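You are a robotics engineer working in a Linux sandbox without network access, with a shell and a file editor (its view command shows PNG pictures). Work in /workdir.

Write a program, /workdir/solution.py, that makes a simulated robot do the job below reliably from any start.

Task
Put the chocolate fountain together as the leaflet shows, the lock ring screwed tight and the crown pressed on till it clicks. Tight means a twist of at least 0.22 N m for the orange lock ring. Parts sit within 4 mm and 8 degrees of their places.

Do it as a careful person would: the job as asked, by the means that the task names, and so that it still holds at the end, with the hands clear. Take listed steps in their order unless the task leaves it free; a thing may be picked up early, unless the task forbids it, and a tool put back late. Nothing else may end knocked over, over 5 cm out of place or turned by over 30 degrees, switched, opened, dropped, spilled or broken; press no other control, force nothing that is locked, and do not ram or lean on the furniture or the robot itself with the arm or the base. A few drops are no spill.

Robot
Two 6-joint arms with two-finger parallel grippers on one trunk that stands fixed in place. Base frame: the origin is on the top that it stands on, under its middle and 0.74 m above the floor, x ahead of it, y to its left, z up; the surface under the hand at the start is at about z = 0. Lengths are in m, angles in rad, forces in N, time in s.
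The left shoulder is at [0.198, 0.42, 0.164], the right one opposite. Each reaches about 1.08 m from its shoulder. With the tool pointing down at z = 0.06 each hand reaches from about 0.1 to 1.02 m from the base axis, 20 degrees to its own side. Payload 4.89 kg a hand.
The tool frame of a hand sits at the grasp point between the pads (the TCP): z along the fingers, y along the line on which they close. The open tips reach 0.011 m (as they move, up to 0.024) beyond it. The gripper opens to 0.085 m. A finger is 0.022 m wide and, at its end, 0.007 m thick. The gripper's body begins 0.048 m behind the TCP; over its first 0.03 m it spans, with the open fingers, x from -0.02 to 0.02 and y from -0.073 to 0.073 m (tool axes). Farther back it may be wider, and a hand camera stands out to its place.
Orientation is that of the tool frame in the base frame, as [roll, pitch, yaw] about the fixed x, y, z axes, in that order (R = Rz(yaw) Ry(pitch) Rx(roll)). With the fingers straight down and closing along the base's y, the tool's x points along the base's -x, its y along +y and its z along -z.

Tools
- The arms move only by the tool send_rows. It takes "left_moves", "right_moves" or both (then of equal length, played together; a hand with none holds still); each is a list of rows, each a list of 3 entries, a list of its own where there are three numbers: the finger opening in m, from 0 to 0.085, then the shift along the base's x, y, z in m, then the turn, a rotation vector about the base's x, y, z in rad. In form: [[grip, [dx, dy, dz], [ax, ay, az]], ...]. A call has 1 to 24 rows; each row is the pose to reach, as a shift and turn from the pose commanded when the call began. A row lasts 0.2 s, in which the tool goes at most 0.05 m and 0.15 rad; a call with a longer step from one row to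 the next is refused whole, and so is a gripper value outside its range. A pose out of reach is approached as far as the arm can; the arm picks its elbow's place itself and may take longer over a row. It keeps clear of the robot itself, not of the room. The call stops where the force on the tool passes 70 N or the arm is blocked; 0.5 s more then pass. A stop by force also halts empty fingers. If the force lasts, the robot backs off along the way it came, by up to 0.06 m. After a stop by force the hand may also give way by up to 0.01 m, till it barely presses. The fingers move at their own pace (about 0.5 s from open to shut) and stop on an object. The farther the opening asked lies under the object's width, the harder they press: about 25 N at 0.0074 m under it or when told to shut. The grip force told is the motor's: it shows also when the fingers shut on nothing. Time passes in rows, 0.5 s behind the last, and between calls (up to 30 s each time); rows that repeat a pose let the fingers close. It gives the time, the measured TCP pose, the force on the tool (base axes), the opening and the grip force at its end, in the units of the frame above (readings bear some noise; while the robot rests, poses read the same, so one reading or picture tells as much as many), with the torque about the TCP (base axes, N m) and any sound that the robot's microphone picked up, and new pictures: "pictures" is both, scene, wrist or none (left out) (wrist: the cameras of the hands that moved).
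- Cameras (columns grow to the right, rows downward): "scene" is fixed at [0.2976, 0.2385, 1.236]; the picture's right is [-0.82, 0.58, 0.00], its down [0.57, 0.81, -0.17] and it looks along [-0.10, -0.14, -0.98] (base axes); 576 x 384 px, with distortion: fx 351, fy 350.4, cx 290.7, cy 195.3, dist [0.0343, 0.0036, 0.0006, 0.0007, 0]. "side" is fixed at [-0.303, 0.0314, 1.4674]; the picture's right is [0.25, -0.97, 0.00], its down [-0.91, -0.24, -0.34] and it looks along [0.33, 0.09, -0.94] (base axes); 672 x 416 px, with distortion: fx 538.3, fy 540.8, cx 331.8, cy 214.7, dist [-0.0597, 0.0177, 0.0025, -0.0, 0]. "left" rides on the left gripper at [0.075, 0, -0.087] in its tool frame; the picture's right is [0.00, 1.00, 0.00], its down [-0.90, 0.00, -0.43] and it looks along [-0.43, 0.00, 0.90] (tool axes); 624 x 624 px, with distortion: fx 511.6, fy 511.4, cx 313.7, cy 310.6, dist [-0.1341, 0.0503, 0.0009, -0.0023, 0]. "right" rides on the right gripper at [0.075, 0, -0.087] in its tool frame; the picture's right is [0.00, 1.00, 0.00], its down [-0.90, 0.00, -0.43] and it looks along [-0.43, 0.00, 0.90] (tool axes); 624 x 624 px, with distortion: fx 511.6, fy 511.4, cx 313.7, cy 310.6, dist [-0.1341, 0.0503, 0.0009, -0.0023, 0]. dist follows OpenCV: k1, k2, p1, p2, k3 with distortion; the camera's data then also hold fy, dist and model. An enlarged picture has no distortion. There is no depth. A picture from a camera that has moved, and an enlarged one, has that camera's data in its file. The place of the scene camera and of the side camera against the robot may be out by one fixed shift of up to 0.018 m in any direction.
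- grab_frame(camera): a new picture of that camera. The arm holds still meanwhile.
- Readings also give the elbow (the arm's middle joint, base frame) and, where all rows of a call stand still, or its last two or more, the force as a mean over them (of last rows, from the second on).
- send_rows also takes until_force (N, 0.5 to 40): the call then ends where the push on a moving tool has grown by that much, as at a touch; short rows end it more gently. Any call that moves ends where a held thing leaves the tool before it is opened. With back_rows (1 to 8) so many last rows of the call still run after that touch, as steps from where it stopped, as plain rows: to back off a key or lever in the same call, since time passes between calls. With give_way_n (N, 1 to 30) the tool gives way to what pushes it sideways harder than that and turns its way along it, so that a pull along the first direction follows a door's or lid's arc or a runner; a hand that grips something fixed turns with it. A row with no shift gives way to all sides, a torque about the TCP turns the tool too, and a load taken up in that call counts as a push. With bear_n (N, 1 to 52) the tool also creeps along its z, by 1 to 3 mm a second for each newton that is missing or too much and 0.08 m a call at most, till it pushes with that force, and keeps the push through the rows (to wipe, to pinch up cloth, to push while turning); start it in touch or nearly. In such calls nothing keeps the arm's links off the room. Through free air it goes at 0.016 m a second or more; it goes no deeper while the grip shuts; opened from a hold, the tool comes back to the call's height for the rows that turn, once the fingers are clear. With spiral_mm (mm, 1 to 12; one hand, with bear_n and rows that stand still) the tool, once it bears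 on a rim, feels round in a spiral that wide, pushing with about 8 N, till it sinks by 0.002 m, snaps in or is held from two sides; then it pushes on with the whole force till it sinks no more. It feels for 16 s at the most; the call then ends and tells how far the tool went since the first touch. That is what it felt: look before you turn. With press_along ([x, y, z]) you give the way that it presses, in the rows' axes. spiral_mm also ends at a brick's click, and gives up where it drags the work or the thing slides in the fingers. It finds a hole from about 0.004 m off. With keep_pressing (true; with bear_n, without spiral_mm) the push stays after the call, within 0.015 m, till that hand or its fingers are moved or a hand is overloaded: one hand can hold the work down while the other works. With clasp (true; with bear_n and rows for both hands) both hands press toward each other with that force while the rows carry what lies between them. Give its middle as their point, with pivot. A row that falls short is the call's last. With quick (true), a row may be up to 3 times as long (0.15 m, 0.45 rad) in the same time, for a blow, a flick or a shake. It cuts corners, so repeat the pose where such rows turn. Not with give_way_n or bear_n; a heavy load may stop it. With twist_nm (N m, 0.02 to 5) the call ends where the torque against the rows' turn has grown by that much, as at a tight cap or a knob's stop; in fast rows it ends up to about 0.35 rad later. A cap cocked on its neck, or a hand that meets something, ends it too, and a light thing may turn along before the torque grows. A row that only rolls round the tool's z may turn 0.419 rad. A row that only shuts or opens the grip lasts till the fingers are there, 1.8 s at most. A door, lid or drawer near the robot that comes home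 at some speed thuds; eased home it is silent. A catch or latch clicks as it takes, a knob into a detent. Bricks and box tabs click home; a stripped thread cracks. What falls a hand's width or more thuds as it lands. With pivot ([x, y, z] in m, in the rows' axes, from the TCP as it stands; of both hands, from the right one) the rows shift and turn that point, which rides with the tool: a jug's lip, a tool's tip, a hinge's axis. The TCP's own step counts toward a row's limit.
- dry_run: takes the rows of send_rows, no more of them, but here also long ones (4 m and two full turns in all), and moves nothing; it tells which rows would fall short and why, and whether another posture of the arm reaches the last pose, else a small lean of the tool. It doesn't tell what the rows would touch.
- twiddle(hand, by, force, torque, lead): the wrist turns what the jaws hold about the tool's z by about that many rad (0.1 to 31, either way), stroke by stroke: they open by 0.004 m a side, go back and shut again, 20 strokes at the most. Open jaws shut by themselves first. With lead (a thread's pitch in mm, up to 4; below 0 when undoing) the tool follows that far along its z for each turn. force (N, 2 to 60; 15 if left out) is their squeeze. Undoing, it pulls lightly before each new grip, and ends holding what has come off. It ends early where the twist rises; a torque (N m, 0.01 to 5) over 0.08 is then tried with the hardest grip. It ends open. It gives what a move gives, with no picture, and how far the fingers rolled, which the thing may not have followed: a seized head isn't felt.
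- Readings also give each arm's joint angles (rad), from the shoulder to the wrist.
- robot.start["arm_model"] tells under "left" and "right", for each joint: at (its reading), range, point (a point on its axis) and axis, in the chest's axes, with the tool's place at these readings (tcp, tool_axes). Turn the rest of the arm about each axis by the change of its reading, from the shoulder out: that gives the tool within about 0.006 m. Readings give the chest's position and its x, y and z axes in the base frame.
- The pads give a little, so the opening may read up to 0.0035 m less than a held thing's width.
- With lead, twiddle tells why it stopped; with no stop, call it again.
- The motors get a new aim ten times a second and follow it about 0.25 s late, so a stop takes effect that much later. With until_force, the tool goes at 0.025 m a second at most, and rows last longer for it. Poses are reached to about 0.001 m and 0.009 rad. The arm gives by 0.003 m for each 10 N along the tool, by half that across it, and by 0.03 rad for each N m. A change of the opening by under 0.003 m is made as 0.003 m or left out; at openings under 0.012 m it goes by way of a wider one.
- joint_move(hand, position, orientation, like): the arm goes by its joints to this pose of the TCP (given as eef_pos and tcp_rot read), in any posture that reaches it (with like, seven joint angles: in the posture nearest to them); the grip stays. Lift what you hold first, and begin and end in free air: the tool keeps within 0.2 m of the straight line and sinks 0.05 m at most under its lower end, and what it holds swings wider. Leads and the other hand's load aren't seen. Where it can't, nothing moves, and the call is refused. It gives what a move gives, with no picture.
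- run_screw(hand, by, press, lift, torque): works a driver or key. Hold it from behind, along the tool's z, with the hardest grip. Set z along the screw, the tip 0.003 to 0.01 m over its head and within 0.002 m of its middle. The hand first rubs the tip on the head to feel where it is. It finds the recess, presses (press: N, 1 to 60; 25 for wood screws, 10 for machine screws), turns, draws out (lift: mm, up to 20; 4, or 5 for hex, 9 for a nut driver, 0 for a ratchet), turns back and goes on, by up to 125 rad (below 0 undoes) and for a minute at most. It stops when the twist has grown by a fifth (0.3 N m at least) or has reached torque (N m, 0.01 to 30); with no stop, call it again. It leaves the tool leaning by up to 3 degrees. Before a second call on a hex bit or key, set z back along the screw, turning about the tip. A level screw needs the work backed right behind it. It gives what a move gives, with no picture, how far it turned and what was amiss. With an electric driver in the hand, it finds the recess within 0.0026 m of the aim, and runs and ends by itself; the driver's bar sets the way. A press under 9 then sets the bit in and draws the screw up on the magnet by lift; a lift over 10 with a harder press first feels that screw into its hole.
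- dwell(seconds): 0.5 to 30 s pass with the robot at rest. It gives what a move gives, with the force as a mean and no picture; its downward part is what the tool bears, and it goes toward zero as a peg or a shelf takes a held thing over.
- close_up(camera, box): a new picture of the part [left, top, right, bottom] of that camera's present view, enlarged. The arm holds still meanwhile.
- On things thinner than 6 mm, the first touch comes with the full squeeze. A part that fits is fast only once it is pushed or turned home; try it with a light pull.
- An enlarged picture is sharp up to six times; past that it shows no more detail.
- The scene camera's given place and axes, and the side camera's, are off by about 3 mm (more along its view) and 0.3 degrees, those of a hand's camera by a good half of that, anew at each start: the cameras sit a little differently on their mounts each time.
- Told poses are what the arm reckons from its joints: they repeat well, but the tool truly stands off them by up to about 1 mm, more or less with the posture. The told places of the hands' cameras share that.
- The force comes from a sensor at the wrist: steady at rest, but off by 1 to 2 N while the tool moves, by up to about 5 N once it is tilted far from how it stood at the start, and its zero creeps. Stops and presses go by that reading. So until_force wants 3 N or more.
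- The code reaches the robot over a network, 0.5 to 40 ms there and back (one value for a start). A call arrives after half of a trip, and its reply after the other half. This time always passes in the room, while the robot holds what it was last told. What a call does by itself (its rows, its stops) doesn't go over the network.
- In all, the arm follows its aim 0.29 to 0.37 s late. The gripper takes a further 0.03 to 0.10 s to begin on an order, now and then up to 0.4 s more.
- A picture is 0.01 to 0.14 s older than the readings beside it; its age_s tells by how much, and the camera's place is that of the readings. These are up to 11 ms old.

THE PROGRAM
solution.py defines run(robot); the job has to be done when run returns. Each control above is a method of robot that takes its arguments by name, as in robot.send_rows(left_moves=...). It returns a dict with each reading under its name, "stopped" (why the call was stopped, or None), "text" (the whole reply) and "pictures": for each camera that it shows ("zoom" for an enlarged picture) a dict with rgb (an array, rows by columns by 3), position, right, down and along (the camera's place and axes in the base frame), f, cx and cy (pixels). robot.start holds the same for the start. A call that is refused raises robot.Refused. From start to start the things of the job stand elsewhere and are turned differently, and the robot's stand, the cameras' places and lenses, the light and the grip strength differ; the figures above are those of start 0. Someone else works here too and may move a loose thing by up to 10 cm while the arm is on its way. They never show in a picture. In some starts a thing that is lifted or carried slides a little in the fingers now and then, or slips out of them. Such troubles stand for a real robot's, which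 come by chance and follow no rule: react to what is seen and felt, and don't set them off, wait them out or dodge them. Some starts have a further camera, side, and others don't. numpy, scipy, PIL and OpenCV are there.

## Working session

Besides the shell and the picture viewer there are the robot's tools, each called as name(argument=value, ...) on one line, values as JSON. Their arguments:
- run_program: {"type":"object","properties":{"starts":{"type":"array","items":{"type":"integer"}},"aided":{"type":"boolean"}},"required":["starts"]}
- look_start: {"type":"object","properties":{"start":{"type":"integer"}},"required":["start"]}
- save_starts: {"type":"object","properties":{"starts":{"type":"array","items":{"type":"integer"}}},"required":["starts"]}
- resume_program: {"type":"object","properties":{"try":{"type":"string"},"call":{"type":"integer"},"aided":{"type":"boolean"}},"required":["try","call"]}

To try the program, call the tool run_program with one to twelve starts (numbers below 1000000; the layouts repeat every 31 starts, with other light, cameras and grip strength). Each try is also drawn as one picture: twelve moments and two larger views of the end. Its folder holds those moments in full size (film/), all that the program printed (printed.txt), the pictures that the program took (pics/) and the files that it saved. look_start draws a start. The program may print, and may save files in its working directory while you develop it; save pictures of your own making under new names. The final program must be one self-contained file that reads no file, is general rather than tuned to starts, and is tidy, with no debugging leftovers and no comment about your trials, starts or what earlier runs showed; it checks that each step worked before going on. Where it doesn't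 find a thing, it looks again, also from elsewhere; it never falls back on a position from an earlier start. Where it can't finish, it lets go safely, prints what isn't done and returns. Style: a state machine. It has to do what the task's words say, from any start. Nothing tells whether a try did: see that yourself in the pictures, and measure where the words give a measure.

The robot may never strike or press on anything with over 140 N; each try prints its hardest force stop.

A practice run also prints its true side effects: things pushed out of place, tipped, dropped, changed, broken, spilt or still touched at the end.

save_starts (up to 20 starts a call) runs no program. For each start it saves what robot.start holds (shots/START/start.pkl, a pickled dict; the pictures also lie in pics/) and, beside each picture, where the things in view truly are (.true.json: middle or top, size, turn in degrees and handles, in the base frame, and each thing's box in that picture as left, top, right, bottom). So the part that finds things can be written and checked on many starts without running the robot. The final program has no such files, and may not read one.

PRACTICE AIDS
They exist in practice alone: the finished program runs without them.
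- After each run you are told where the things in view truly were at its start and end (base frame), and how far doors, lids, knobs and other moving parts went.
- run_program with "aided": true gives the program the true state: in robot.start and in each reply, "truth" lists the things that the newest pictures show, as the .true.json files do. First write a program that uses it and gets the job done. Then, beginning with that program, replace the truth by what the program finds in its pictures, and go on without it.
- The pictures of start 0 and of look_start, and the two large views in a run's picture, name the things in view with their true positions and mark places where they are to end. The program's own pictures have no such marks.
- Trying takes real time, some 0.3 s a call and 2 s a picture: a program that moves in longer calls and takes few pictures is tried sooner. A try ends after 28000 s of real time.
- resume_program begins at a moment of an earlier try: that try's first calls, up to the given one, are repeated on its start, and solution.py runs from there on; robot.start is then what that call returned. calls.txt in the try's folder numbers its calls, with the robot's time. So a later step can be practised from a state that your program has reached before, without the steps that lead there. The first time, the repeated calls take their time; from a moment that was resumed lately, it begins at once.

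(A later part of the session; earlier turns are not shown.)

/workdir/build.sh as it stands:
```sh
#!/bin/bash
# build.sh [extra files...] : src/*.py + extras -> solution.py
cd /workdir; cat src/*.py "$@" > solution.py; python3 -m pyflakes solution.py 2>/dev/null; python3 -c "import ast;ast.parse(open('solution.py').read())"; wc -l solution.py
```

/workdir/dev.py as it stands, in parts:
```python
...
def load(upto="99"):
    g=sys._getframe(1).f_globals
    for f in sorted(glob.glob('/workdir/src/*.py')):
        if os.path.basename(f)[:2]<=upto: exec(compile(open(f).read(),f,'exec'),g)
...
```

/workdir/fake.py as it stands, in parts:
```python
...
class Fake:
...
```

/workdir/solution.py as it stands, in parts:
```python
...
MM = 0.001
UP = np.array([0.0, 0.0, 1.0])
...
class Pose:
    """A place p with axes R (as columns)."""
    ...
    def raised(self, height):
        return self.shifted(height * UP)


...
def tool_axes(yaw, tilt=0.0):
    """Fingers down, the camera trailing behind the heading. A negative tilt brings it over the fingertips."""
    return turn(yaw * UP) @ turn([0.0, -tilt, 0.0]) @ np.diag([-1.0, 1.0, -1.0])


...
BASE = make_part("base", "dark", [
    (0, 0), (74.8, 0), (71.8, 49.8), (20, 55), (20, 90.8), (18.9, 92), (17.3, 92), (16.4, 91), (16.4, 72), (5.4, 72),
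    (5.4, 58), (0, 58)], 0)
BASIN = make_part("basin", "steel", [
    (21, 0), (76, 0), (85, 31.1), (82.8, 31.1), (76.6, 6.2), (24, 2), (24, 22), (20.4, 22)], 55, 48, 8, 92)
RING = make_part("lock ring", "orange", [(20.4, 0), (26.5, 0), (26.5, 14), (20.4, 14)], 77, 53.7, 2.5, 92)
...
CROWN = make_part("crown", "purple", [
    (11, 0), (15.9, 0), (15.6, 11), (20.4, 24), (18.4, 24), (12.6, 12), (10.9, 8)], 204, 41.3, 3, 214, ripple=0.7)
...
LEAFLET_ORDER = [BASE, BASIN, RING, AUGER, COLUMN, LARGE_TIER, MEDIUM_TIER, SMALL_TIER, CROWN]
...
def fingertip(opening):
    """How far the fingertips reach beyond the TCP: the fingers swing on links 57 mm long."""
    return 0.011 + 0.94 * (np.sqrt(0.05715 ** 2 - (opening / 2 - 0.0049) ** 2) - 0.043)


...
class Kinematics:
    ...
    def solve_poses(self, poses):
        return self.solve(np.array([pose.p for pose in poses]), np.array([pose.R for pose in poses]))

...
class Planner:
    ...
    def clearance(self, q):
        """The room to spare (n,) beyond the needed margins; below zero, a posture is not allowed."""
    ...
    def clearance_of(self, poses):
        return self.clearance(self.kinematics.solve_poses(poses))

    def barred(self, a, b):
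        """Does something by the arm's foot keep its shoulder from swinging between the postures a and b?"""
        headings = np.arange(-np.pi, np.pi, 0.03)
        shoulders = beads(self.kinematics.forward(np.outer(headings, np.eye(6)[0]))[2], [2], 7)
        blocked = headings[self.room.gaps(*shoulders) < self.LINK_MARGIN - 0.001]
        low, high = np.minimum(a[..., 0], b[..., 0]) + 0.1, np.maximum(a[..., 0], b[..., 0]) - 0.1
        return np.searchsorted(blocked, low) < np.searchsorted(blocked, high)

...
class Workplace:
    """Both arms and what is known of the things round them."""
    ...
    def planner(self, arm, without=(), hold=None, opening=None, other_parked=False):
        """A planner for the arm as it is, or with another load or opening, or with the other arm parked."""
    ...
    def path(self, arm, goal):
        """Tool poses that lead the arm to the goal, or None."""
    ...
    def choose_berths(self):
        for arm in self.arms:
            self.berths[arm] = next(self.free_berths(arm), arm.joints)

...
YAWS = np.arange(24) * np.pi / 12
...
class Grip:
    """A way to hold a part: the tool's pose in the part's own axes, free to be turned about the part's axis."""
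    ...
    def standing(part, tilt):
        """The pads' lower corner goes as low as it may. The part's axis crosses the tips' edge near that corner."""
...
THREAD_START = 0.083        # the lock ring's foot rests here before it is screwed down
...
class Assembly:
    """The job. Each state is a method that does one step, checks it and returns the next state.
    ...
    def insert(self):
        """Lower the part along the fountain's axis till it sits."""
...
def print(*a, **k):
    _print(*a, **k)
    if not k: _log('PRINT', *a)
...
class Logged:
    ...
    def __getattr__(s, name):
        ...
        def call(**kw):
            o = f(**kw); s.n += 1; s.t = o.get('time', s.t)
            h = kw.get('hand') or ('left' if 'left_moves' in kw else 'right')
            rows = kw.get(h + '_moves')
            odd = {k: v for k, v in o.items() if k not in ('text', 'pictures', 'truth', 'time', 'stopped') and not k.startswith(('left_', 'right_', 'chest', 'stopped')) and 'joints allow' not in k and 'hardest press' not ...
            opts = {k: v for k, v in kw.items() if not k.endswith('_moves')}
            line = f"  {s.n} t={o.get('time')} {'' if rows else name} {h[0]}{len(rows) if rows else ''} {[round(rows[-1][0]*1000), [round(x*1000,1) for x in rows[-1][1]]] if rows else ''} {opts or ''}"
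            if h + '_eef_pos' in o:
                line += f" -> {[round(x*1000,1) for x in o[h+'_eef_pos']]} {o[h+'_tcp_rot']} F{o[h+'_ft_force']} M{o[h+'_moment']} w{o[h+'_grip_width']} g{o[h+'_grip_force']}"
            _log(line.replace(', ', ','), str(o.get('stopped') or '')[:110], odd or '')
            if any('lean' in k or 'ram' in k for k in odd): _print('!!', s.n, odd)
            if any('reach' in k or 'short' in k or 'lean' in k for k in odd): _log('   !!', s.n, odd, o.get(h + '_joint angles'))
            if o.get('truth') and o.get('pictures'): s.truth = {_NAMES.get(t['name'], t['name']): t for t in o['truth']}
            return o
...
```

```bash
cd /workdir; cat src/60_grips.py; cat dev_fault.py
```

```text
# ---------------------------------------------------------------------------------------------- choosing grips

HOVER = 0.085               # a part is measured from this far above its grip
GAPS = (0.012, 0.006)       # the open fingers leave this much room on each side of a part; less where it is tight
ELBOW_ROOM = 0.17           # a part nearer to another than this may be in the hand's way
YAWS = np.arange(24) * np.pi / 12


@dataclass
class Grip:
    """A way to hold a part: the tool's pose in the part's own axes, free to be turned about the part's axis."""
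    part: Part
    tool: Pose
    width: float
    cost: float = 0.0
    gap: float = GAPS[0]
    rest: Pose = ORIGIN         # how the part is put down

    @staticmethod
    def standing(part, tilt):
        """The pads' lower corner goes as low as it may. The part's axis crosses the tips' edge near that corner."""
        axes, side, tip = tool_axes(0.0, tilt), np.copysign(1.0, tilt), fingertip(part.grip_width)
        inset = min(PAD_HALF_WIDTH, 2.5 * MM / max(abs(np.sin(tilt)), 0.01))
        corner, crossing = (axes @ [side * (PAD_HALF_WIDTH - along), 0, tip] for along in (0, inset))
        grip = Grip(part, Pose(np.array([-crossing[0], 0, part.grip_low - corner[2]]), axes), part.grip_width)
        grip.cost = 2 * (tilt - (0.1 if part.solid.slender else -0.15)) ** 2 + 80 * grip.hold.shortfall()
        return grip

    @staticmethod
    def lying(part, tilt, middle):
        """The pads go down to just above the table, and touch the part round the height middle of its axis."""
        width = 2 * part.solid.widest(middle - PAD_HALF_WIDTH, middle + PAD_HALF_WIDTH)
        axes, side = tool_axes(0.0, tilt), np.copysign(1.0, tilt)
        pad = (square(1, 0.05)[:, [0, 2, 1]] * [PAD_HALF_WIDTH, 0, 0.018] + (fingertip(width) - 0.018) * UP) @ axes.T
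        depth = part.solid.lying(np.eye(3)[0]).outward(middle * UP)[2] - 2.5 * MM
        across = side * (depth - (side * pad[:, 0]).max())
        touching = pad[np.abs(pad[:, 0] + across) < MM]
        tool = Pose(np.array([across, 0, middle - touching[:, 2].mean()]), axes)
        return Grip(part, tool, width, cost=(abs(tilt) - 0.9) ** 2)

    @staticmethod
    def overturned(tilt):
        """The pads take an upside-down crown by its collar, to lay it on its side."""
        collar = Grip.standing(replace(CROWN, grip_width=0.0316, grip_low=0.0135), tilt)
        return Grip(CROWN, CROWN.solid.upside_down.relate(collar.tool), collar.width, (tilt + 0.9) ** 2).laying()

    def laying(self):
        """The same grip, for putting the part down on its side."""
        rests = [self.part.solid.lying(side * np.eye(3)[0]) for side in (-1, 1)]
        return replace(self, rest=min(rests, key=lambda rest: rest.carry(self.tool).axis[2]))

    @property
    def hold(self):
        return Hold(self.part, self.tool.inverse, self.rest)

    @property
    def opening(self):
        return min(self.width + 2 * self.gap, FULL_OPENING)

    def tool_poses(self, place):
        """The tool poses of this grip on the part at a place. The fingers close level and come from above."""
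        if not place.lies:
            return [Pose(place.p, turn(yaw * place.axis) @ place.R).carry(self.tool) for yaw in YAWS]
        across = unit(np.cross(UP, place.axis))
        poses = [Pose(place.p, np.column_stack([np.cross(y, place.axis), y, place.axis])).carry(self.tool)
                 for y in (across, -across)]
        return [pose for pose in poses if pose.axis[2] < 0]


def grips_for(part, place):
    """The grips that lead on from a place: an overturned crown is laid on its side, all else is held upright."""
    if place.stands:
        return [Grip.standing(part, tilt) for tilt in np.radians([-42, -37, -28, -18, -9, 0, 9, 20, 30, 38])]
    if not place.lies:
        return [Grip.overturned(tilt) for tilt in np.radians([-60, -55, 42, 47])]
    if not part.solid.slender:
        return [Grip.standing(part, tilt) for tilt in np.radians([-52, -45, 38, 45])]
    return [Grip.lying(part, tilt, middle) for tilt in np.radians([-80, -70, -60, -52, 38, 45, 52, 60])
            for middle in ([0.073] if part is COLUMN else [0.145, 0.105])]


def grips_to_shift(part):
    """The grips with which a lying part is laid down elsewhere."""
    middles = part.solid.height * np.array([0.25, 0.5, 0.7] if part.solid.slender else [0.7])
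    return [Grip.lying(part, tilt, middle).laying()
            for tilt in np.radians([-110, -90, -70, 70, 90, 110]) for middle in middles]


def straight_up(height):
    return np.outer([0, 0.5, 1], height * UP)


@dataclass
class Plan:
    """Which arm takes a part with which grip, and where it takes it."""
    arm: Arm
    grip: Grip
    tool: Pose                  # the tool's pose when it takes the part
    put: Pose                   # and when it puts it down
    spot: np.ndarray = None     # a place on the table, if the part can't go to the fountain in one move


class Chooser:
    """Finds the plan that brings a part to the fountain with the most room to spare."""

    def __init__(self, shop, part):
        self.shop, self.part = shop, part

    @staticmethod
    def cramp(planner, poses, shifts):
        """For each tool pose a cost for the lack of room at these shifts from it; infinite if it won't do."""
        spare = np.min([planner.clearance_of([pose.shifted(shift) for pose in poses]) for shift in shifts], axis=0)
        return np.where(spare > 0, np.clip(1 - spare / 0.025, 0, 1) ** 2, np.inf)

    def clutter(self, grip, poses, place):
        """A cost for bringing the hand low over things that are none of the fountain's parts."""
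        hand = hand_spheres(grip.opening)
        centres = np.array([pose.outward(hand[:, :3]) for pose in poses])
        strange = ~self.shop.table.at(self.shop.table.bare, centres)
        for part, pose in {**self.shop.places, self.part: place}.items():
            foot, top = flat(pose.p), flat(pose.outward(part.solid.height * UP))
            strange &= segment_distance(centres * [1, 1, 0], foot[None], top[None])[..., 0] > part.solid.radius + 0.015
        return (strange * np.clip(0.11 - centres[..., 2] + hand[:, 3], 0, None)).sum(axis=1) * 8

    def lift(self, place):
        """The shifts that lift the part: out of a hole, off the fountain, or from under the basin or the mast."""
        part, fountain = self.part, self.shop.places[BASE].p
        height = max(HOVER, part.mouth + 0.02 - place.p[2]) if self.shop.on_fountain(place) else HOVER
        first = 0.035 * (place.axis if place.stands else UP)
        if place.p[2] < 0.04 and not (place.stands and part.solid.slender):
            spine = place.outward(np.linspace(0, part.solid.height, 12)[:, None] * UP)
            outward = min((flat(point - fountain) for point in spine), key=length)
            first = first + unit(outward) * max(BASIN.solid.radius + part.solid.radius + 0.012 - length(outward), 0.0)
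        away = flat(place.p) - [min(place.p[0], 0.05), 0, 0]
        aside = flat(first) + unit(away) * max(part.solid.radius + 0.055 - length(away), 0.0)
        return [first, 0.04 * UP + aside, height * UP + aside]

    def take_costs(self, arm, grip, place):
        """Tool poses that take the part from a place, and their costs."""
        poses = grip.tool_poses(place)
        handled = [self.part, BASE] if self.shop.on_fountain(place) else [self.part]
        empty, loaded = (self.shop.planner(arm, handled, hold, opening, other_parked=True)
                         for hold, opening in ((None, grip.opening), (grip.hold, grip.width)))
        cramp = np.maximum(self.cramp(empty, poses, straight_up(HOVER)),
                           self.cramp(loaded, poses, self.lift(place)[1:]))
        return poses, cramp + self.clutter(grip, poses, place)

    def put_costs(self, arm, hold, spot=None):
        """Tool poses that put the part on the fountain, or on a spot of the table, and their costs."""
        part = self.part
        foot = spot if spot is not None else self.shop.places[BASE].p + (part.seat + hold.shortfall()) * UP
        poses = [hold.tool_for(foot, yaw) for yaw in YAWS]
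        rise = max(part.mouth + 0.02 - foot[2], HOVER) if spot is None else HOVER
        shop, handled = (self.shop.foreseen(part, done=True), [BASE]) if spot is None else (self.shop, [part])
        planner = shop.planner(arm, handled, hold, part.grip_width + 2 * GAPS[0], other_parked=True)
        return poses, self.cramp(planner, poses, straight_up(rise))

    def takings(self, place, grips=None):
        """(arm, grip, tool poses, costs) for each grip with which an arm can take the part from a place."""
        takings = []
        for arm in self.shop.arms:
            for wide in grips or grips_for(self.part, place):
                for grip in (wide, replace(wide, gap=GAPS[1], cost=wide.cost + 0.5)):
                    poses, costs = self.take_costs(arm, grip, place)
                    if np.isfinite(costs).any():
                        takings.append((arm, grip, poses, costs))
                        break
        return takings

    def options(self, takings, spot, from_here):
        """Plans for all ways on to the fountain or to a spot, the best first."""
        options = []
        for arm, grip, takes, take_costs in takings:
            puts, put_costs = self.put_costs(arm, grip.hold, spot)
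            before, after = (np.nan_to_num(arm.kinematics.solve_poses(poses)) for poses in (takes, puts))
            costs = take_costs[:, None] + put_costs + 0.06 * np.abs(before[:, None] - after).sum(axis=2)
            costs += 0.03 * np.abs(before - arm.joints).sum(axis=1)[:, None] + grip.cost + 0.2 * (not arm.calibrated)
            barred = self.shop.planner(arm, [self.part]).barred
            costs[barred(before[:, None], after) | from_here & barred(arm.joints, after)] = np.inf
            if spot is None:
                traps = self.shop.foreseen(self.part, done=True).planner(arm).barred(after, self.shop.berths[arm])
                costs[:, traps] = np.inf
            options += [(row.min(), Plan(arm, grip, take, puts[row.argmin()], spot))
                        for take, row in zip(takes, costs) if row.min() < np.inf]
        return [plan for _, plan in sorted(options, key=lambda option: option[0])]

    def plans(self, takings, spot=None, from_here=True):
        """Good plans for which the arm has a way from the part to the goal, and from where it is to the part."""
        options = self.options(takings, spot, from_here)
        for plan in options[:4] + options[4::max(len(options) // 8, 1)]:
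            arm, grip = plan.arm, plan.grip
            rise = HOVER if spot is not None else self.part.mouth + 0.02 - plan.put.carry(grip.hold.pose).p[2]
            lift = self.lift(plan.tool.carry(grip.hold.pose))[-1]
            over_part, lifted, over_goal = arm.kinematics.solve_poses(
                [plan.tool.raised(HOVER), plan.tool.shifted(lift), plan.put.raised(rise)])
            there = self.shop.planner(arm, opening=grip.opening, other_parked=True)
            onward = self.shop.planner(arm, [self.part], grip.hold, grip.width, other_parked=True)
            if onward.route(lifted, over_goal) is not None and (
                    not from_here or there.route(arm.joints, over_part) is not None):
                yield plan

    def free_spots(self, radius):
        """Bare places on the table with more than this radius of room, the most central first."""
        table = self.shop.table
        spots = table.points[::5, ::5][table.work_area[::5, ::5] > 0.5]
        spots = spots[table.at(table.bare, spots[:, None] + (radius + 0.015) * square(1, 0.4)).all(axis=1)]
        posts = self.shop.posts([self.part])
        room = (length(spots[:, None, :2] - posts[:, :2]) - posts[:, 2]).min(axis=1) - radius
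        order = np.argsort(length(spots - [0.35, 0.05, 0]) - 2 * np.minimum(room, 0.08))
        return spots[order][room[order] > 0.025]

    def ready(self, place):
        """Can the part go to the fountain from a place as it rests there? All but the auger have to stand."""
        return place.stands or self.part is AUGER

    def direct(self):
        """A plan that takes the part straight to the fountain, or None."""
        place = self.shop.places[self.part]
        for _ in self.shop.berthings() if self.ready(place) else ():
            for plan in self.plans(self.takings(place)):
                return plan
        return None

    def goes_on_from(self, place):
        """Can the part be brought to the fountain from a place, or at least be stood up if it lies there?"""
        return any(self.plans(self.takings(place), None if self.ready(place) else flat(place.p), from_here=False))

    def will_be_at_hand(self):
        """Will the part go straight to the fountain from where it is, once its turn has come?"""
        place, later = self.shop.places[self.part], Chooser(self.shop.foreseen(self.part), self.part)
        return self.ready(place) and any(later.goes_on_from(place) for _ in self.shop.berthings())

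    def to_spot(self, grips, spots):
        """A plan that takes the part with one of the grips to a spot from where it can go on at its turn, or None."""
        later = Chooser(self.shop.foreseen(self.part), self.part)
        for _ in self.shop.berthings():
            takings = self.takings(self.shop.places[self.part], grips)
            for spot in spots[:20] if takings else ():
                for plan in islice(self.plans(takings, spot), 1):
                    if later.goes_on_from(plan.put.carry(plan.grip.hold.pose)):
                        return plan
        return None

    def by_way_of_spot(self):
        """A plan that stands the part on a better spot, or else shifts it there as it lies; or None."""
        part, place = self.part, self.shop.places[self.part]
        plan = None if part is AUGER else self.to_spot(grips_for(part, place), self.free_spots(part.solid.radius))
        if plan is None and place.lies:
            plan = self.to_spot(grips_to_shift(part), self.free_spots(max(part.solid.radius, part.solid.height / 2)))
        return plan

    def making_room(self):
        """A plan that takes one of the part's neighbours farther away, the nearest if it can; or None."""
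        places = self.shop.places
        middle = flat(self.part.solid.middle(places[self.part]))
        gaps = {part: length(flat(pose.p) - middle) - part.solid.radius for part, pose in places.items()}
        for part in sorted(gaps, key=gaps.get):
            if part not in (BASE, AUGER, self.part) and gaps[part] < ELBOW_ROOM:
                chooser = Chooser(self.shop, part)
                spots = chooser.free_spots(part.solid.radius)
                far = length(spots - middle) - part.solid.radius > ELBOW_ROOM + 0.02
                plan = chooser.to_spot(grips_for(part, places[part]), spots[far])
                if plan:
                    return plan
        return None


def next_plan(shop):
    """The plan for the part whose turn it is. Before the fountain grows, parts that it would cut off are moved."""
    for part in LEAFLET_ORDER[2:] if shop.fitted == [BASE] else ():
        chooser = Chooser(shop, part)
        if part in shop.places and not chooser.will_be_at_hand():
            plan = chooser.by_way_of_spot()
            if plan:
                return plan
    chooser = Chooser(shop, LEAFLET_ORDER[len(shop.fitted)])
    plan = chooser.direct() or chooser.by_way_of_spot() or chooser.making_room()
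    if plan is None:
        del shop.places[chooser.part]
        shop.bumps.clear()
        for arm in shop.arms:
            arm.shunned.clear()
        raise Setback("no arm can bring it to the fountain from where it was seen")
    return plan


# ======== fault injection (dev only)
_FA = {}
def _once(key):
    if key in _FA.get('todo', ()): _FA['todo'].remove(key); _print('INJECT', key, 'call', _R[0].n); return True
_grasp = Assembly.grasp
def _grasp2(self):
    nxt = _grasp(self); arm, part, rng = self.arm, self.part, _FA['rng']
    if _once('drop ' + part.name):
        shop = self.shop; here = arm.held_pose.p; ch = Chooser(shop, part)
        spots = ch.free_spots(0.05); spot = spots[np.argmin(length(spots - flat(here)))]
        lo, hi = {AUGER: (0.1, 0.3), COLUMN: (0.1, 0.4), CROWN: (0.8, 1.2), RING: (0.9, 1.2)}.get(part, (0, 0.1))
        goals = []
        for _ in range(200):
            tool = arm.hold.tool_for(np.zeros(3), rng.uniform(0, 6.3)); R = turn(rng.choice([-1, 1]) * rng.uniform(lo, hi) * tool.R[:, 1])
            goals.append(Pose(spot + rng.uniform(.06, .14) * UP, R).carry(tool))
        goals = [g for g, c in zip(goals, shop.planner(arm).clearance_of(goals)) if c > 0.01][:10]
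        try: shop.travel(arm, goals)
        except Setback: _print('no way to drop'); return nxt
        arm.set_grip(self.plan.grip.opening); arm.stand(3); arm.set_grip(0)
        raise Setback('injected slip')
    return nxt
_grasp2.__name__ = 'grasp'; Assembly.grasp = _grasp2
_feel = Arm.feel
def _feel2(self, pose, speed, force):
    if force == 12 and _once('no click'): return True
    return _feel(self, pose, speed, force)
Arm.feel = _feel2
_insert = Assembly.insert
def _insert2(self):
    if _once('off ' + self.part.name):
        self.shop.places[BASE] = self.shop.places[BASE].shifted(3.5 * MM * circle(7)[_FA['rng'].integers(7)])
    if _once('ram ' + self.part.name):
        self.arm.move([self.arm.pose.raised(-0.2)], 0.15)
    if _once('jam ' + self.part.name):
        self.arm.hold.pose = self.arm.pose.relate(self.arm.held_pose.raised(0.014))
    return _insert(self)
_insert2.__name__ = 'insert'; Assembly.insert = _insert2
_inspect = Assembly.inspect
def _inspect2(self):
    part = self.part; nxt = _inspect(self)
    if part in self.shop.fitted:
        if part is RING and _once('loosen'): self.shop.fitted.pop(); self.secured = True; self.last_seen = self.shop.places[BASE]; return self.loosen
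        if _once('astray ' + part.name):
            self.shop.fitted.pop(); self.shop.places[part] = self.last_seen = self.shop.places[BASE].raised(part.seat); raise Setback('injected astray')
    return nxt
_inspect2.__name__ = 'inspect'; Assembly.inspect = _inspect2
_run2 = run
def run(robot):
    _FA['rng'] = rng = np.random.default_rng(int(robot.start['pictures']['left']['rgb'].sum()))
    _FA['todo'] = FAULTS(rng); _print(_FA['todo']); _run2(robot)
```

```bash
cd /workdir; cp solution.py /tmp/sol_fault_old.py; ./build.sh; cat > t_press.py <<'EOF'
import sys, numpy as np, solution as S, fake
from solution import *
f=fake.Fake(29,S.Kinematics)
A=Assembly(f); shop=A.shop
shop.places={BASE:Pose(np.array([0.074,0.171,0]))}; shop.fitted=list(LEAFLET_ORDER[:-1])
def put(arm,p,rpy):
    pose=Pose(np.array(p)/1000,Rotation.from_euler('xyz',rpy).as_matrix())
    q=arm.kinematics.solve_poses([pose])[0]
    f.r[arm.name+'_eef_pos']=list(pose.p); f.r[arm.name+'_tcp_rot']=rpy; f.r[arm.name+'_joint angles']=np.insert(q,2,0).tolist(); arm.reply=f.r
    arm.calibrated=True
put(shop.arms[0],[435.0,657.2,409.2],[3.138,0.004,-2.272]); put(shop.arms[1],[-0.7,190.0,367.7],[3.141,0.578,2.883])
opening = 2 * (CROWN.solid.radius - 4.5 * MM)
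height = CROWN.seat + CROWN.solid.height + fingertip(opening)
print(opening,height)
shop.choose_berths()
for tilt in (0,-0.15,-0.3,0.15):
  poses=[Pose(shop.places[BASE].p+height*UP,tool_axes(yaw,tilt)) for yaw in YAWS]
  for arm in shop.arms:
    pl=shop.planner(arm,[BASE],opening=opening,other_parked=True)
    j=arm.kinematics.solve_poses(poses)
    print(tilt,arm.name,'clear',np.round(pl.clearance(j)*1000).astype(int)); print('   barred',pl.barred(arm.joints,j).astype(int))
    print('   raised',np.round(pl.clearance_of([p.raised(.06) for p in poses])*1000).astype(int))
    print('   path',[int(shop.path(arm,p.raised(.06)) is not None) for p in poses])
EOF
python3 t_press.py
```

```text
2308 solution.py
0.031799999999999995 0.2512965082398294
0 left clear [  -80   -80   -80   -80   -80   -80   -80   -80 -1000   -80   -80   -80
   -80   -80   -80   -80   -80   -80   -80   -80   -80   -80   -80   -80]
   barred [1 1 1 1 1 1 1 1 0 1 1 1 1 1 1 1 1 1 1 1 1 1 1 1]
   raised [  -75   -75   -75   -75   -75   -75   -75   -75 -1000   -75   -75   -75
   -75   -75   -75   -75   -75   -75   -75   -75   -75   -75   -75   -75]
   path [0, 0, 0, 0, 0, 0, 0, 0, 0, 0, 0, 0, 0, 0, 0, 0, 0, 0, 0, 0, 0, 0, 0, 0]
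0 right clear [  -18   -18   -18   -18   -18   -18   -18   -18   -18   -18   -18   -18
   -18   -18   -25   -40   -47 -1000   -30   -18   -18   -18   -18   -18]
   barred [0 0 0 0 0 0 0 0 0 0 0 0 0 0 0 0 0 0 0 0 0 0 0 0]
   raised [  -39   -39   -39   -39   -39   -39   -39   -39   -39   -39   -39   -39
   -39   -39   -39   -48   -56 -1000   -39   -39   -39   -39   -39   -39]
   path [1, 1, 1, 1, 1, 1, 1, 1, 1, 1, 1, 1, 1, 1, 1, 1, 1, 0, 1, 1, 1, 1, 1, 1]
-0.15 left clear [  -50   -52   -56   -61   -68   -77   -87   -97 -1000  -110  -111  -109
  -103   -96   -87   -79   -71   -64   -58   -54   -50   -49   -48   -49]
   barred [1 1 1 1 1 1 1 1 0 1 1 1 1 1 1 1 1 1 1 1 1 1 1 1]
   raised [  -46   -48   -51   -56   -62   -71   -81   -91 -1000  -105  -106  -104
  -100   -93   -85   -76   -69   -62   -56   -51   -48   -46   -45   -45]
   path [0, 0, 0, 0, 0, 0, 0, 0, 0, 0, 0, 0, 0, 0, 0, 0, 0, 0, 0, 0, 0, 0, 0, 0]
-0.15 right clear [  -29   -38   -45   -51   -53   -52   -48   -41   -33   -23   -15    -9
     1    -2   -17   -29   -33 -1000   -22    -8     4    -7   -14   -19]
   barred [0 0 0 0 0 0 0 0 0 0 0 0 0 0 0 0 0 0 0 0 0 0 0 0]
   raised [  -52   -60   -67   -71   -71   -69   -64   -58   -50   -41   -32   -24
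   -16   -10   -25   -37   -42 -1000   -31   -16   -19   -27   -35   -44]
   path [1, 1, 1, 1, 1, 1, 1, 1, 1, 1, 1, 1, 1, 1, 1, 1, 1, 0, 1, 1, 1, 1, 1, 1]
-0.3 left clear [  -18   -18   -18   -20   -25   -39   -65   -97 -1000  -140  -141  -131
  -116   -98   -80   -63   -49   -37   -28   -22   -18   -17   -17   -18]
   barred [1 1 1 1 1 1 1 1 0 1 1 1 1 1 1 1 1 1 1 1 1 1 1 1]
   raised [  -15   -14   -14   -15   -20   -33   -58   -90 -1000  -134  -136  -128
  -114   -97   -80   -64   -49   -37   -28   -22   -18   -16   -15   -15]
   path [0, 0, 0, 0, 0, 0, 0, 0, 0, 0, 0, 0, 0, 0, 0, 0, 0, 0, 0, 0, 0, 0, 0, 0]
-0.3 right clear [  -28   -46   -64   -79   -86   -83   -71   -54   -36   -18   -14    -4
     1    -9   -13   -15   -18 -1000   -10    -1    11    -1   -12   -18]
   barred [0 0 0 0 0 0 0 0 0 0 0 0 0 0 0 0 0 0 0 0 0 0 0 0]
   raised [  -51   -67   -82   -91   -95   -92   -82   -71   -57   -40   -23   -13
     0    -5   -15   -23   -27 -1000   -19   -10     2    -9   -20   -35]
   path [1, 1, 1, 1, 1, 1, 1, 1, 1, 1, 1, 1, 1, 1, 1, 1, 1, 0, 1, 1, 1, 1, 1, 1]
0.15 left clear [ -103   -96   -87   -79   -71   -64   -58   -54 -1000 -1000   -48   -49
   -50   -52   -56   -61   -68   -77   -87   -97  -105  -110  -111  -109]
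   barred [1 1 1 1 1 1 1 1 0 0 1 1 1 1 1 1 1 1 1 1 1 1 1 1]
   raised [ -100   -93   -85   -76   -69   -62   -56   -51 -1000 -1000   -45   -45
   -46   -48   -51   -56   -62   -71   -81   -91   -99  -105  -106  -104]
   path [0, 0, 0, 0, 0, 0, 0, 0, 0, 0, 0, 0, 0, 0, 0, 0, 0, 0, 0, 0, 0, 0, 0, 0]
0.15 right clear [    1     9    10     7     5     6     9    11     4    -7   -14   -19
   -29   -38   -45   -51   -59 -1000   -48   -41   -33   -23   -15    -9]
   barred [0 0 0 0 0 0 0 0 0 0 0 0 0 0 0 0 0 0 0 0 0 0 0 0]
   raised [  -16   -10    -6    -4    -3    -5    -8   -13   -19   -27   -35   -44
   -52   -60   -67   -71   -71 -1000   -64   -58   -50   -41   -32   -24]
   path [1, 1, 1, 1, 1, 1, 1, 1, 1, 1, 1, 1, 1, 1, 1, 1, 1, 0, 1, 1, 1, 1, 1, 1]
```

```bash
cd /workdir; ls shots/29 shots/29/pics; python3 - <<'EOF'
import json,glob
for s in range(31):
    fs=glob.glob(f'shots/{s}/pics/*scene*.true.json')+glob.glob(f'shots/{s}/*scene*.true.json')
    t=json.load(open(fs[0]))
    if s==0: print(str(t)[:700])
    things=t if isinstance(t,list) else t.get('things',t)
    for x in things:
        if 'base' in x['name'] : print(s,x['name'],x.get('middle') or x.get('top'))
EOF
grep -l "fountain has moved" runs/*/printed.txt | head -30; cat src/10_parts.py | sed -n 120,208p
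```

```text
shots/29:
pics
start.pkl

shots/29/pics:
000_left.json
000_left.png
000_left.true.json
000_right.json
000_right.png
000_right.true.json
000_scene.json
000_scene.png
000_scene.true.json
000_side.json
000_side.png
000_side.true.json
{'time_s': 0.0, 'things': [{'name': 'fountain base', 'centre': [0.235, 0.164, 0.046], 'size': [0.15, 0.15, 0.092], 'yaw': -180.0, 'tilt': 0, 'foot_top_z': [0.0, 0.092], 'box': [272, 207, 316, 251]}, {'name': 'fountain basin', 'centre': [0.268, 0.378, 0.016], 'size': [0.17, 0.17, 0.031], 'yaw': 175.0, 'tilt': 0, 'foot_top_z': [0.0, 0.031], 'box': [298, 263, 340, 315]}, {'name': 'white auger', 'centre': [0.413, 0.008, 0.082], 'size': [0.016, 0.016, 0.151], 'yaw': -92.0, 'tilt': 0, 'foot_top_z': [0.006, 0.157], 'box': [216, 216, 227, 224]}, {'name': 'fountain column', 'centre': [0.028, -0.128, 0.071], 'size': [0.042, 0.042, 0.142], 'yaw': -30.0, 'tilt': 0, 'foot_top_z': [0.0, 0.142], 'box': [28
0 fountain base None
1 fountain base None
2 fountain base None
3 fountain base None
4 fountain base None
5 fountain base None
6 fountain base None
7 fountain base None
8 fountain base None
9 fountain base None
10 fountain base None
11 fountain base None
12 fountain base None
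13 fountain base None
14 fountain base None
15 fountain base None
16 fountain base None
17 fountain base None
18 fountain base None
19 fountain base None
20 fountain base None
21 fountain base None
22 fountain base None
23 fountain base None
24 fountain base None
25 fountain base None
26 fountain base None
27 fountain base None
28 fountain base None
29 fountain base None
30 fountain base None
        facing = dot(normals, unit(eye - points)) > 0.35
        return points[facing][~self.blocks(eye, (points + 0.5 * MM * normals)[facing])]


class Screw(Solid):
    """A core with thin flights round it. Seen along the axis, they fill its outline; from the side, the core shows."""

    def __init__(self, envelope, core, flights):
        """The flights run between two heights."""
        super().__init__([envelope])
        self.core, self.flights = Solid([core]), flights

    def outline(self, eye, count):
        """Where the flights make the outline ragged, it is given fewer points."""
        pieces = []
        for (points, tangents), filled in ((super().outline(eye, count), True), (self.core.outline(eye, count), False)):
            steepness = np.abs(unit(eye - points)[:, 2])
            ragged = (steepness < 0.75) & (np.searchsorted(self.flights, points[:, 2]) == 1)
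            shows = ((steepness > 0.5) == filled) & (~ragged | (np.arange(len(points)) % 3 == 0))
            pieces.append((points[shows], tangents[shows]))
        return tuple(np.vstack(both) for both in zip(*pieces))

    def surface(self, eye):
        return self.core.surface(eye)


@dataclass(eq=False)
class Part:
    """A part of the fountain. Heights are counted from its own foot, except for seat."""
    name: str
    colour: str
    solid: Solid
    seat: float                 # the height of its foot above the table once it is fitted
    grip_width: float = 0.0
    grip_low: float = 0.0       # the fingertips go down to here
    mouth: float = 0.0          # the height of its foot above the table when it first meets the fountain

    @property
    def floors(self):
        """The heights at which it can stand when loose."""
        return {AUGER: [BLOCK_FLOOR], COLUMN: [0.0, BLOCK_FLOOR]}.get(self, [0.0])

    @property
    def tumbles(self):
        """The poses at the origin in which a small part can come to rest after a fall, other than upright."""
        poses = [self.solid.lying(heading) for heading in circle(16)]
        return {RING: poses[:8], CROWN: poses + [self.solid.upside_down]}.get(self, [])


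def make_part(name, colour, profile, *sizes, ripple=0.0):
    """A part from figures in mm."""
    return Part(name, colour, Solid([np.array(profile, float) * MM], ripple * MM), *(size * MM for size in sizes))


def tier_profile(bore, skirt, top):
    """A collar with a domed skirt round it."""
    collar, dome = bore + 4.7, top - 14
    curve = [(collar + (skirt - collar) * share, dome * (1 - share ** 2.7)) for share in np.linspace(1, 0, 9)]
    lining = [(r - 1.5, z - 1.5) for r, z in curve[-2:0:-1]] + [(skirt - 2, 0)]
    return curve + [(collar, top - 0.6), (collar - 0.6, top), (bore, top), (bore, top - 16.5)] + lining


BASE = make_part("base", "dark", [
    (0, 0), (74.8, 0), (71.8, 49.8), (20, 55), (20, 90.8), (18.9, 92), (17.3, 92), (16.4, 91), (16.4, 72), (5.4, 72),
    (5.4, 58), (0, 58)], 0)
BASIN = make_part("basin", "steel", [
    (21, 0), (76, 0), (85, 31.1), (82.8, 31.1), (76.6, 6.2), (24, 2), (24, 22), (20.4, 22)], 55, 48, 8, 92)
RING = make_part("lock ring", "orange", [(20.4, 0), (26.5, 0), (26.5, 14), (20.4, 14)], 77, 53.7, 2.5, 92)
AUGER = Part("auger", "white", Screw(
    MM * np.array([(0, 0), (4, 0), (4, 25), (7.9, 33), (7.9, 122), (5, 129), (5, 150.5), (0, 150.5)]),
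    MM * np.array([(0, 0), (4, 0), (4, 130), (5, 130), (5, 150.5), (0, 150.5)]),
    MM * np.array([25, 129])), *MM * np.array([58, 10, 133, 92]))
COLUMN = make_part("column", "steel", [
    (8.5, 0), (15.8, 0), (16, 20), (21, 20), (21, 48), (18, 51), (18, 80), (15, 83), (15, 108), (12, 111), (12, 132),
    (10.8, 132.3), (10, 142), (8.5, 142)], 72, 23.5, 112, 209)
LARGE_TIER = make_part("large tier", "steel", tier_profile(18.3, 65.8, 36), 103.3, 45.6, 24, 214)
MEDIUM_TIER = make_part("medium tier", "steel", tier_profile(15.3, 52.9, 33), 138, 39.6, 21, 214)
SMALL_TIER = make_part("small tier", "steel", tier_profile(12.3, 40.8, 30), 169, 33.6, 18, 214)
CROWN = make_part("crown", "purple", [
    (11, 0), (15.9, 0), (15.6, 11), (20.4, 24), (18.4, 24), (12.6, 12), (10.9, 8)], 204, 41.3, 3, 214, ripple=0.7)

BLOCK_FLOOR = 6 * MM        # the floor of the drying block's holes
LEAFLET_ORDER = [BASE, BASIN, RING, AUGER, COLUMN, LARGE_TIER, MEDIUM_TIER, SMALL_TIER, CROWN]


def stacked(parts):
    """The fountain that parts make when they sit in their places."""
    solid = Solid([profile + [0, part.seat] for part in parts for profile in part.solid.profiles])
    return Part("fountain", parts[:2][-1].colour, solid, 0.0)
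```

```bash
cd /workdir; cat > t_ringroom.py <<'EOF'
import sys, json, glob, numpy as np, solution as S, fake
from solution import *
for s in range(31):
    t=json.load(open(f'shots/{s}/pics/000_scene.true.json'))['things']
    b=[x for x in t if x['name']=='fountain base']
    if not b:
        for f in glob.glob(f'shots/{s}/pics/*.true.json'):
            b+= [x for x in json.load(open(f))['things'] if x['name']=='fountain base']
    if not b: print(s,'no base'); continue
    c=np.array(b[0]['centre']); c[2]=0
    f=fake.Fake(s,S.Kinematics); shop=Workplace(f)
    shop.places={BASE:Pose(c)}; shop.fitted=[BASE,BASIN]
    shop.choose_berths()
    grip=Grip.standing(RING,0.0)
    poses=[Pose(c+(THREAD_START+grip.tool.p[2])*UP,tool_axes(y)) for y in YAWS]
    out=[]
    for arm in shop.arms:
        pl=shop.planner(arm,[BASE],opening=grip.opening,other_parked=True)
        j=arm.kinematics.solve_poses(poses); cl=pl.clearance(j)
        out.append(f'{arm.name} n={int((cl>0).sum())} max={cl.max()*1000:.0f}')
    print(s,c[:2],out)
EOF
python3 t_ringroom.py; grep -h -i "moved by\|someone\|other worker" runs/*/*.txt | sort | uniq -c | sort -rn | head
```

```text
0 [0.235 0.164] ['left n=23 max=59', 'right n=3 max=5']
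1 [0.238 0.095] ['left n=23 max=59', 'right n=23 max=56']
2 [0.283 0.055] ['left n=23 max=59', 'right n=23 max=59']
3 [ 0.314 -0.042] ['left n=23 max=59', 'right n=23 max=59']
4 [0.284 0.05 ] ['left n=23 max=59', 'right n=23 max=59']
5 [ 0.203 -0.004] ['left n=23 max=59', 'right n=22 max=59']
6 [0.355 0.194] ['left n=23 max=59', 'right n=22 max=59']
7 [ 0.282 -0.031] ['left n=23 max=59', 'right n=23 max=59']
8 [0.407 0.215] ['left n=23 max=59', 'right n=23 max=59']
9 [0.326 0.129] ['left n=23 max=59', 'right n=23 max=59']
10 [0.234 0.23 ] ['left n=23 max=58', 'right n=3 max=4']
11 [ 0.351 -0.013] ['left n=23 max=59', 'right n=23 max=59']
12 [0.301 0.043] ['left n=23 max=59', 'right n=23 max=59']
13 [0.3   0.128] ['left n=23 max=59', 'right n=22 max=59']
14 [0.435 0.201] ['left n=23 max=59', 'right n=23 max=59']
15 [0.258 0.04 ] ['left n=23 max=59', 'right n=23 max=59']
16 [0.438 0.066] ['left n=23 max=59', 'right n=23 max=59']
17 [0.378 0.142] ['left n=22 max=59', 'right n=23 max=59']
18 [0.332 0.053] ['left n=23 max=59', 'right n=23 max=59']
19 [0.448 0.026] ['left n=23 max=59', 'right n=23 max=59']
20 [0.298 0.054] ['left n=23 max=59', 'right n=23 max=59']
21 [0.452 0.116] ['left n=22 max=59', 'right n=23 max=59']
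22 [0.281 0.1  ] ['left n=23 max=59', 'right n=22 max=59']
23 [0.285 0.125] ['left n=23 max=59', 'right n=23 max=59']
24 [0.343 0.022] ['left n=23 max=59', 'right n=23 max=59']
25 [0.31  0.128] ['left n=23 max=59', 'right n=22 max=59']
26 [0.232 0.149] ['left n=23 max=59', 'right n=8 max=10']
27 [0.26  0.131] ['left n=23 max=59', 'right n=21 max=41']
28 [0.372 0.188] ['left n=23 max=59', 'right n=23 max=59']
29 [0.074 0.172] ['left n=0 max=-52', 'right n=0 max=-56']
30 [0.343 0.207] ['left n=23 max=59', 'right n=23 max=59']
```

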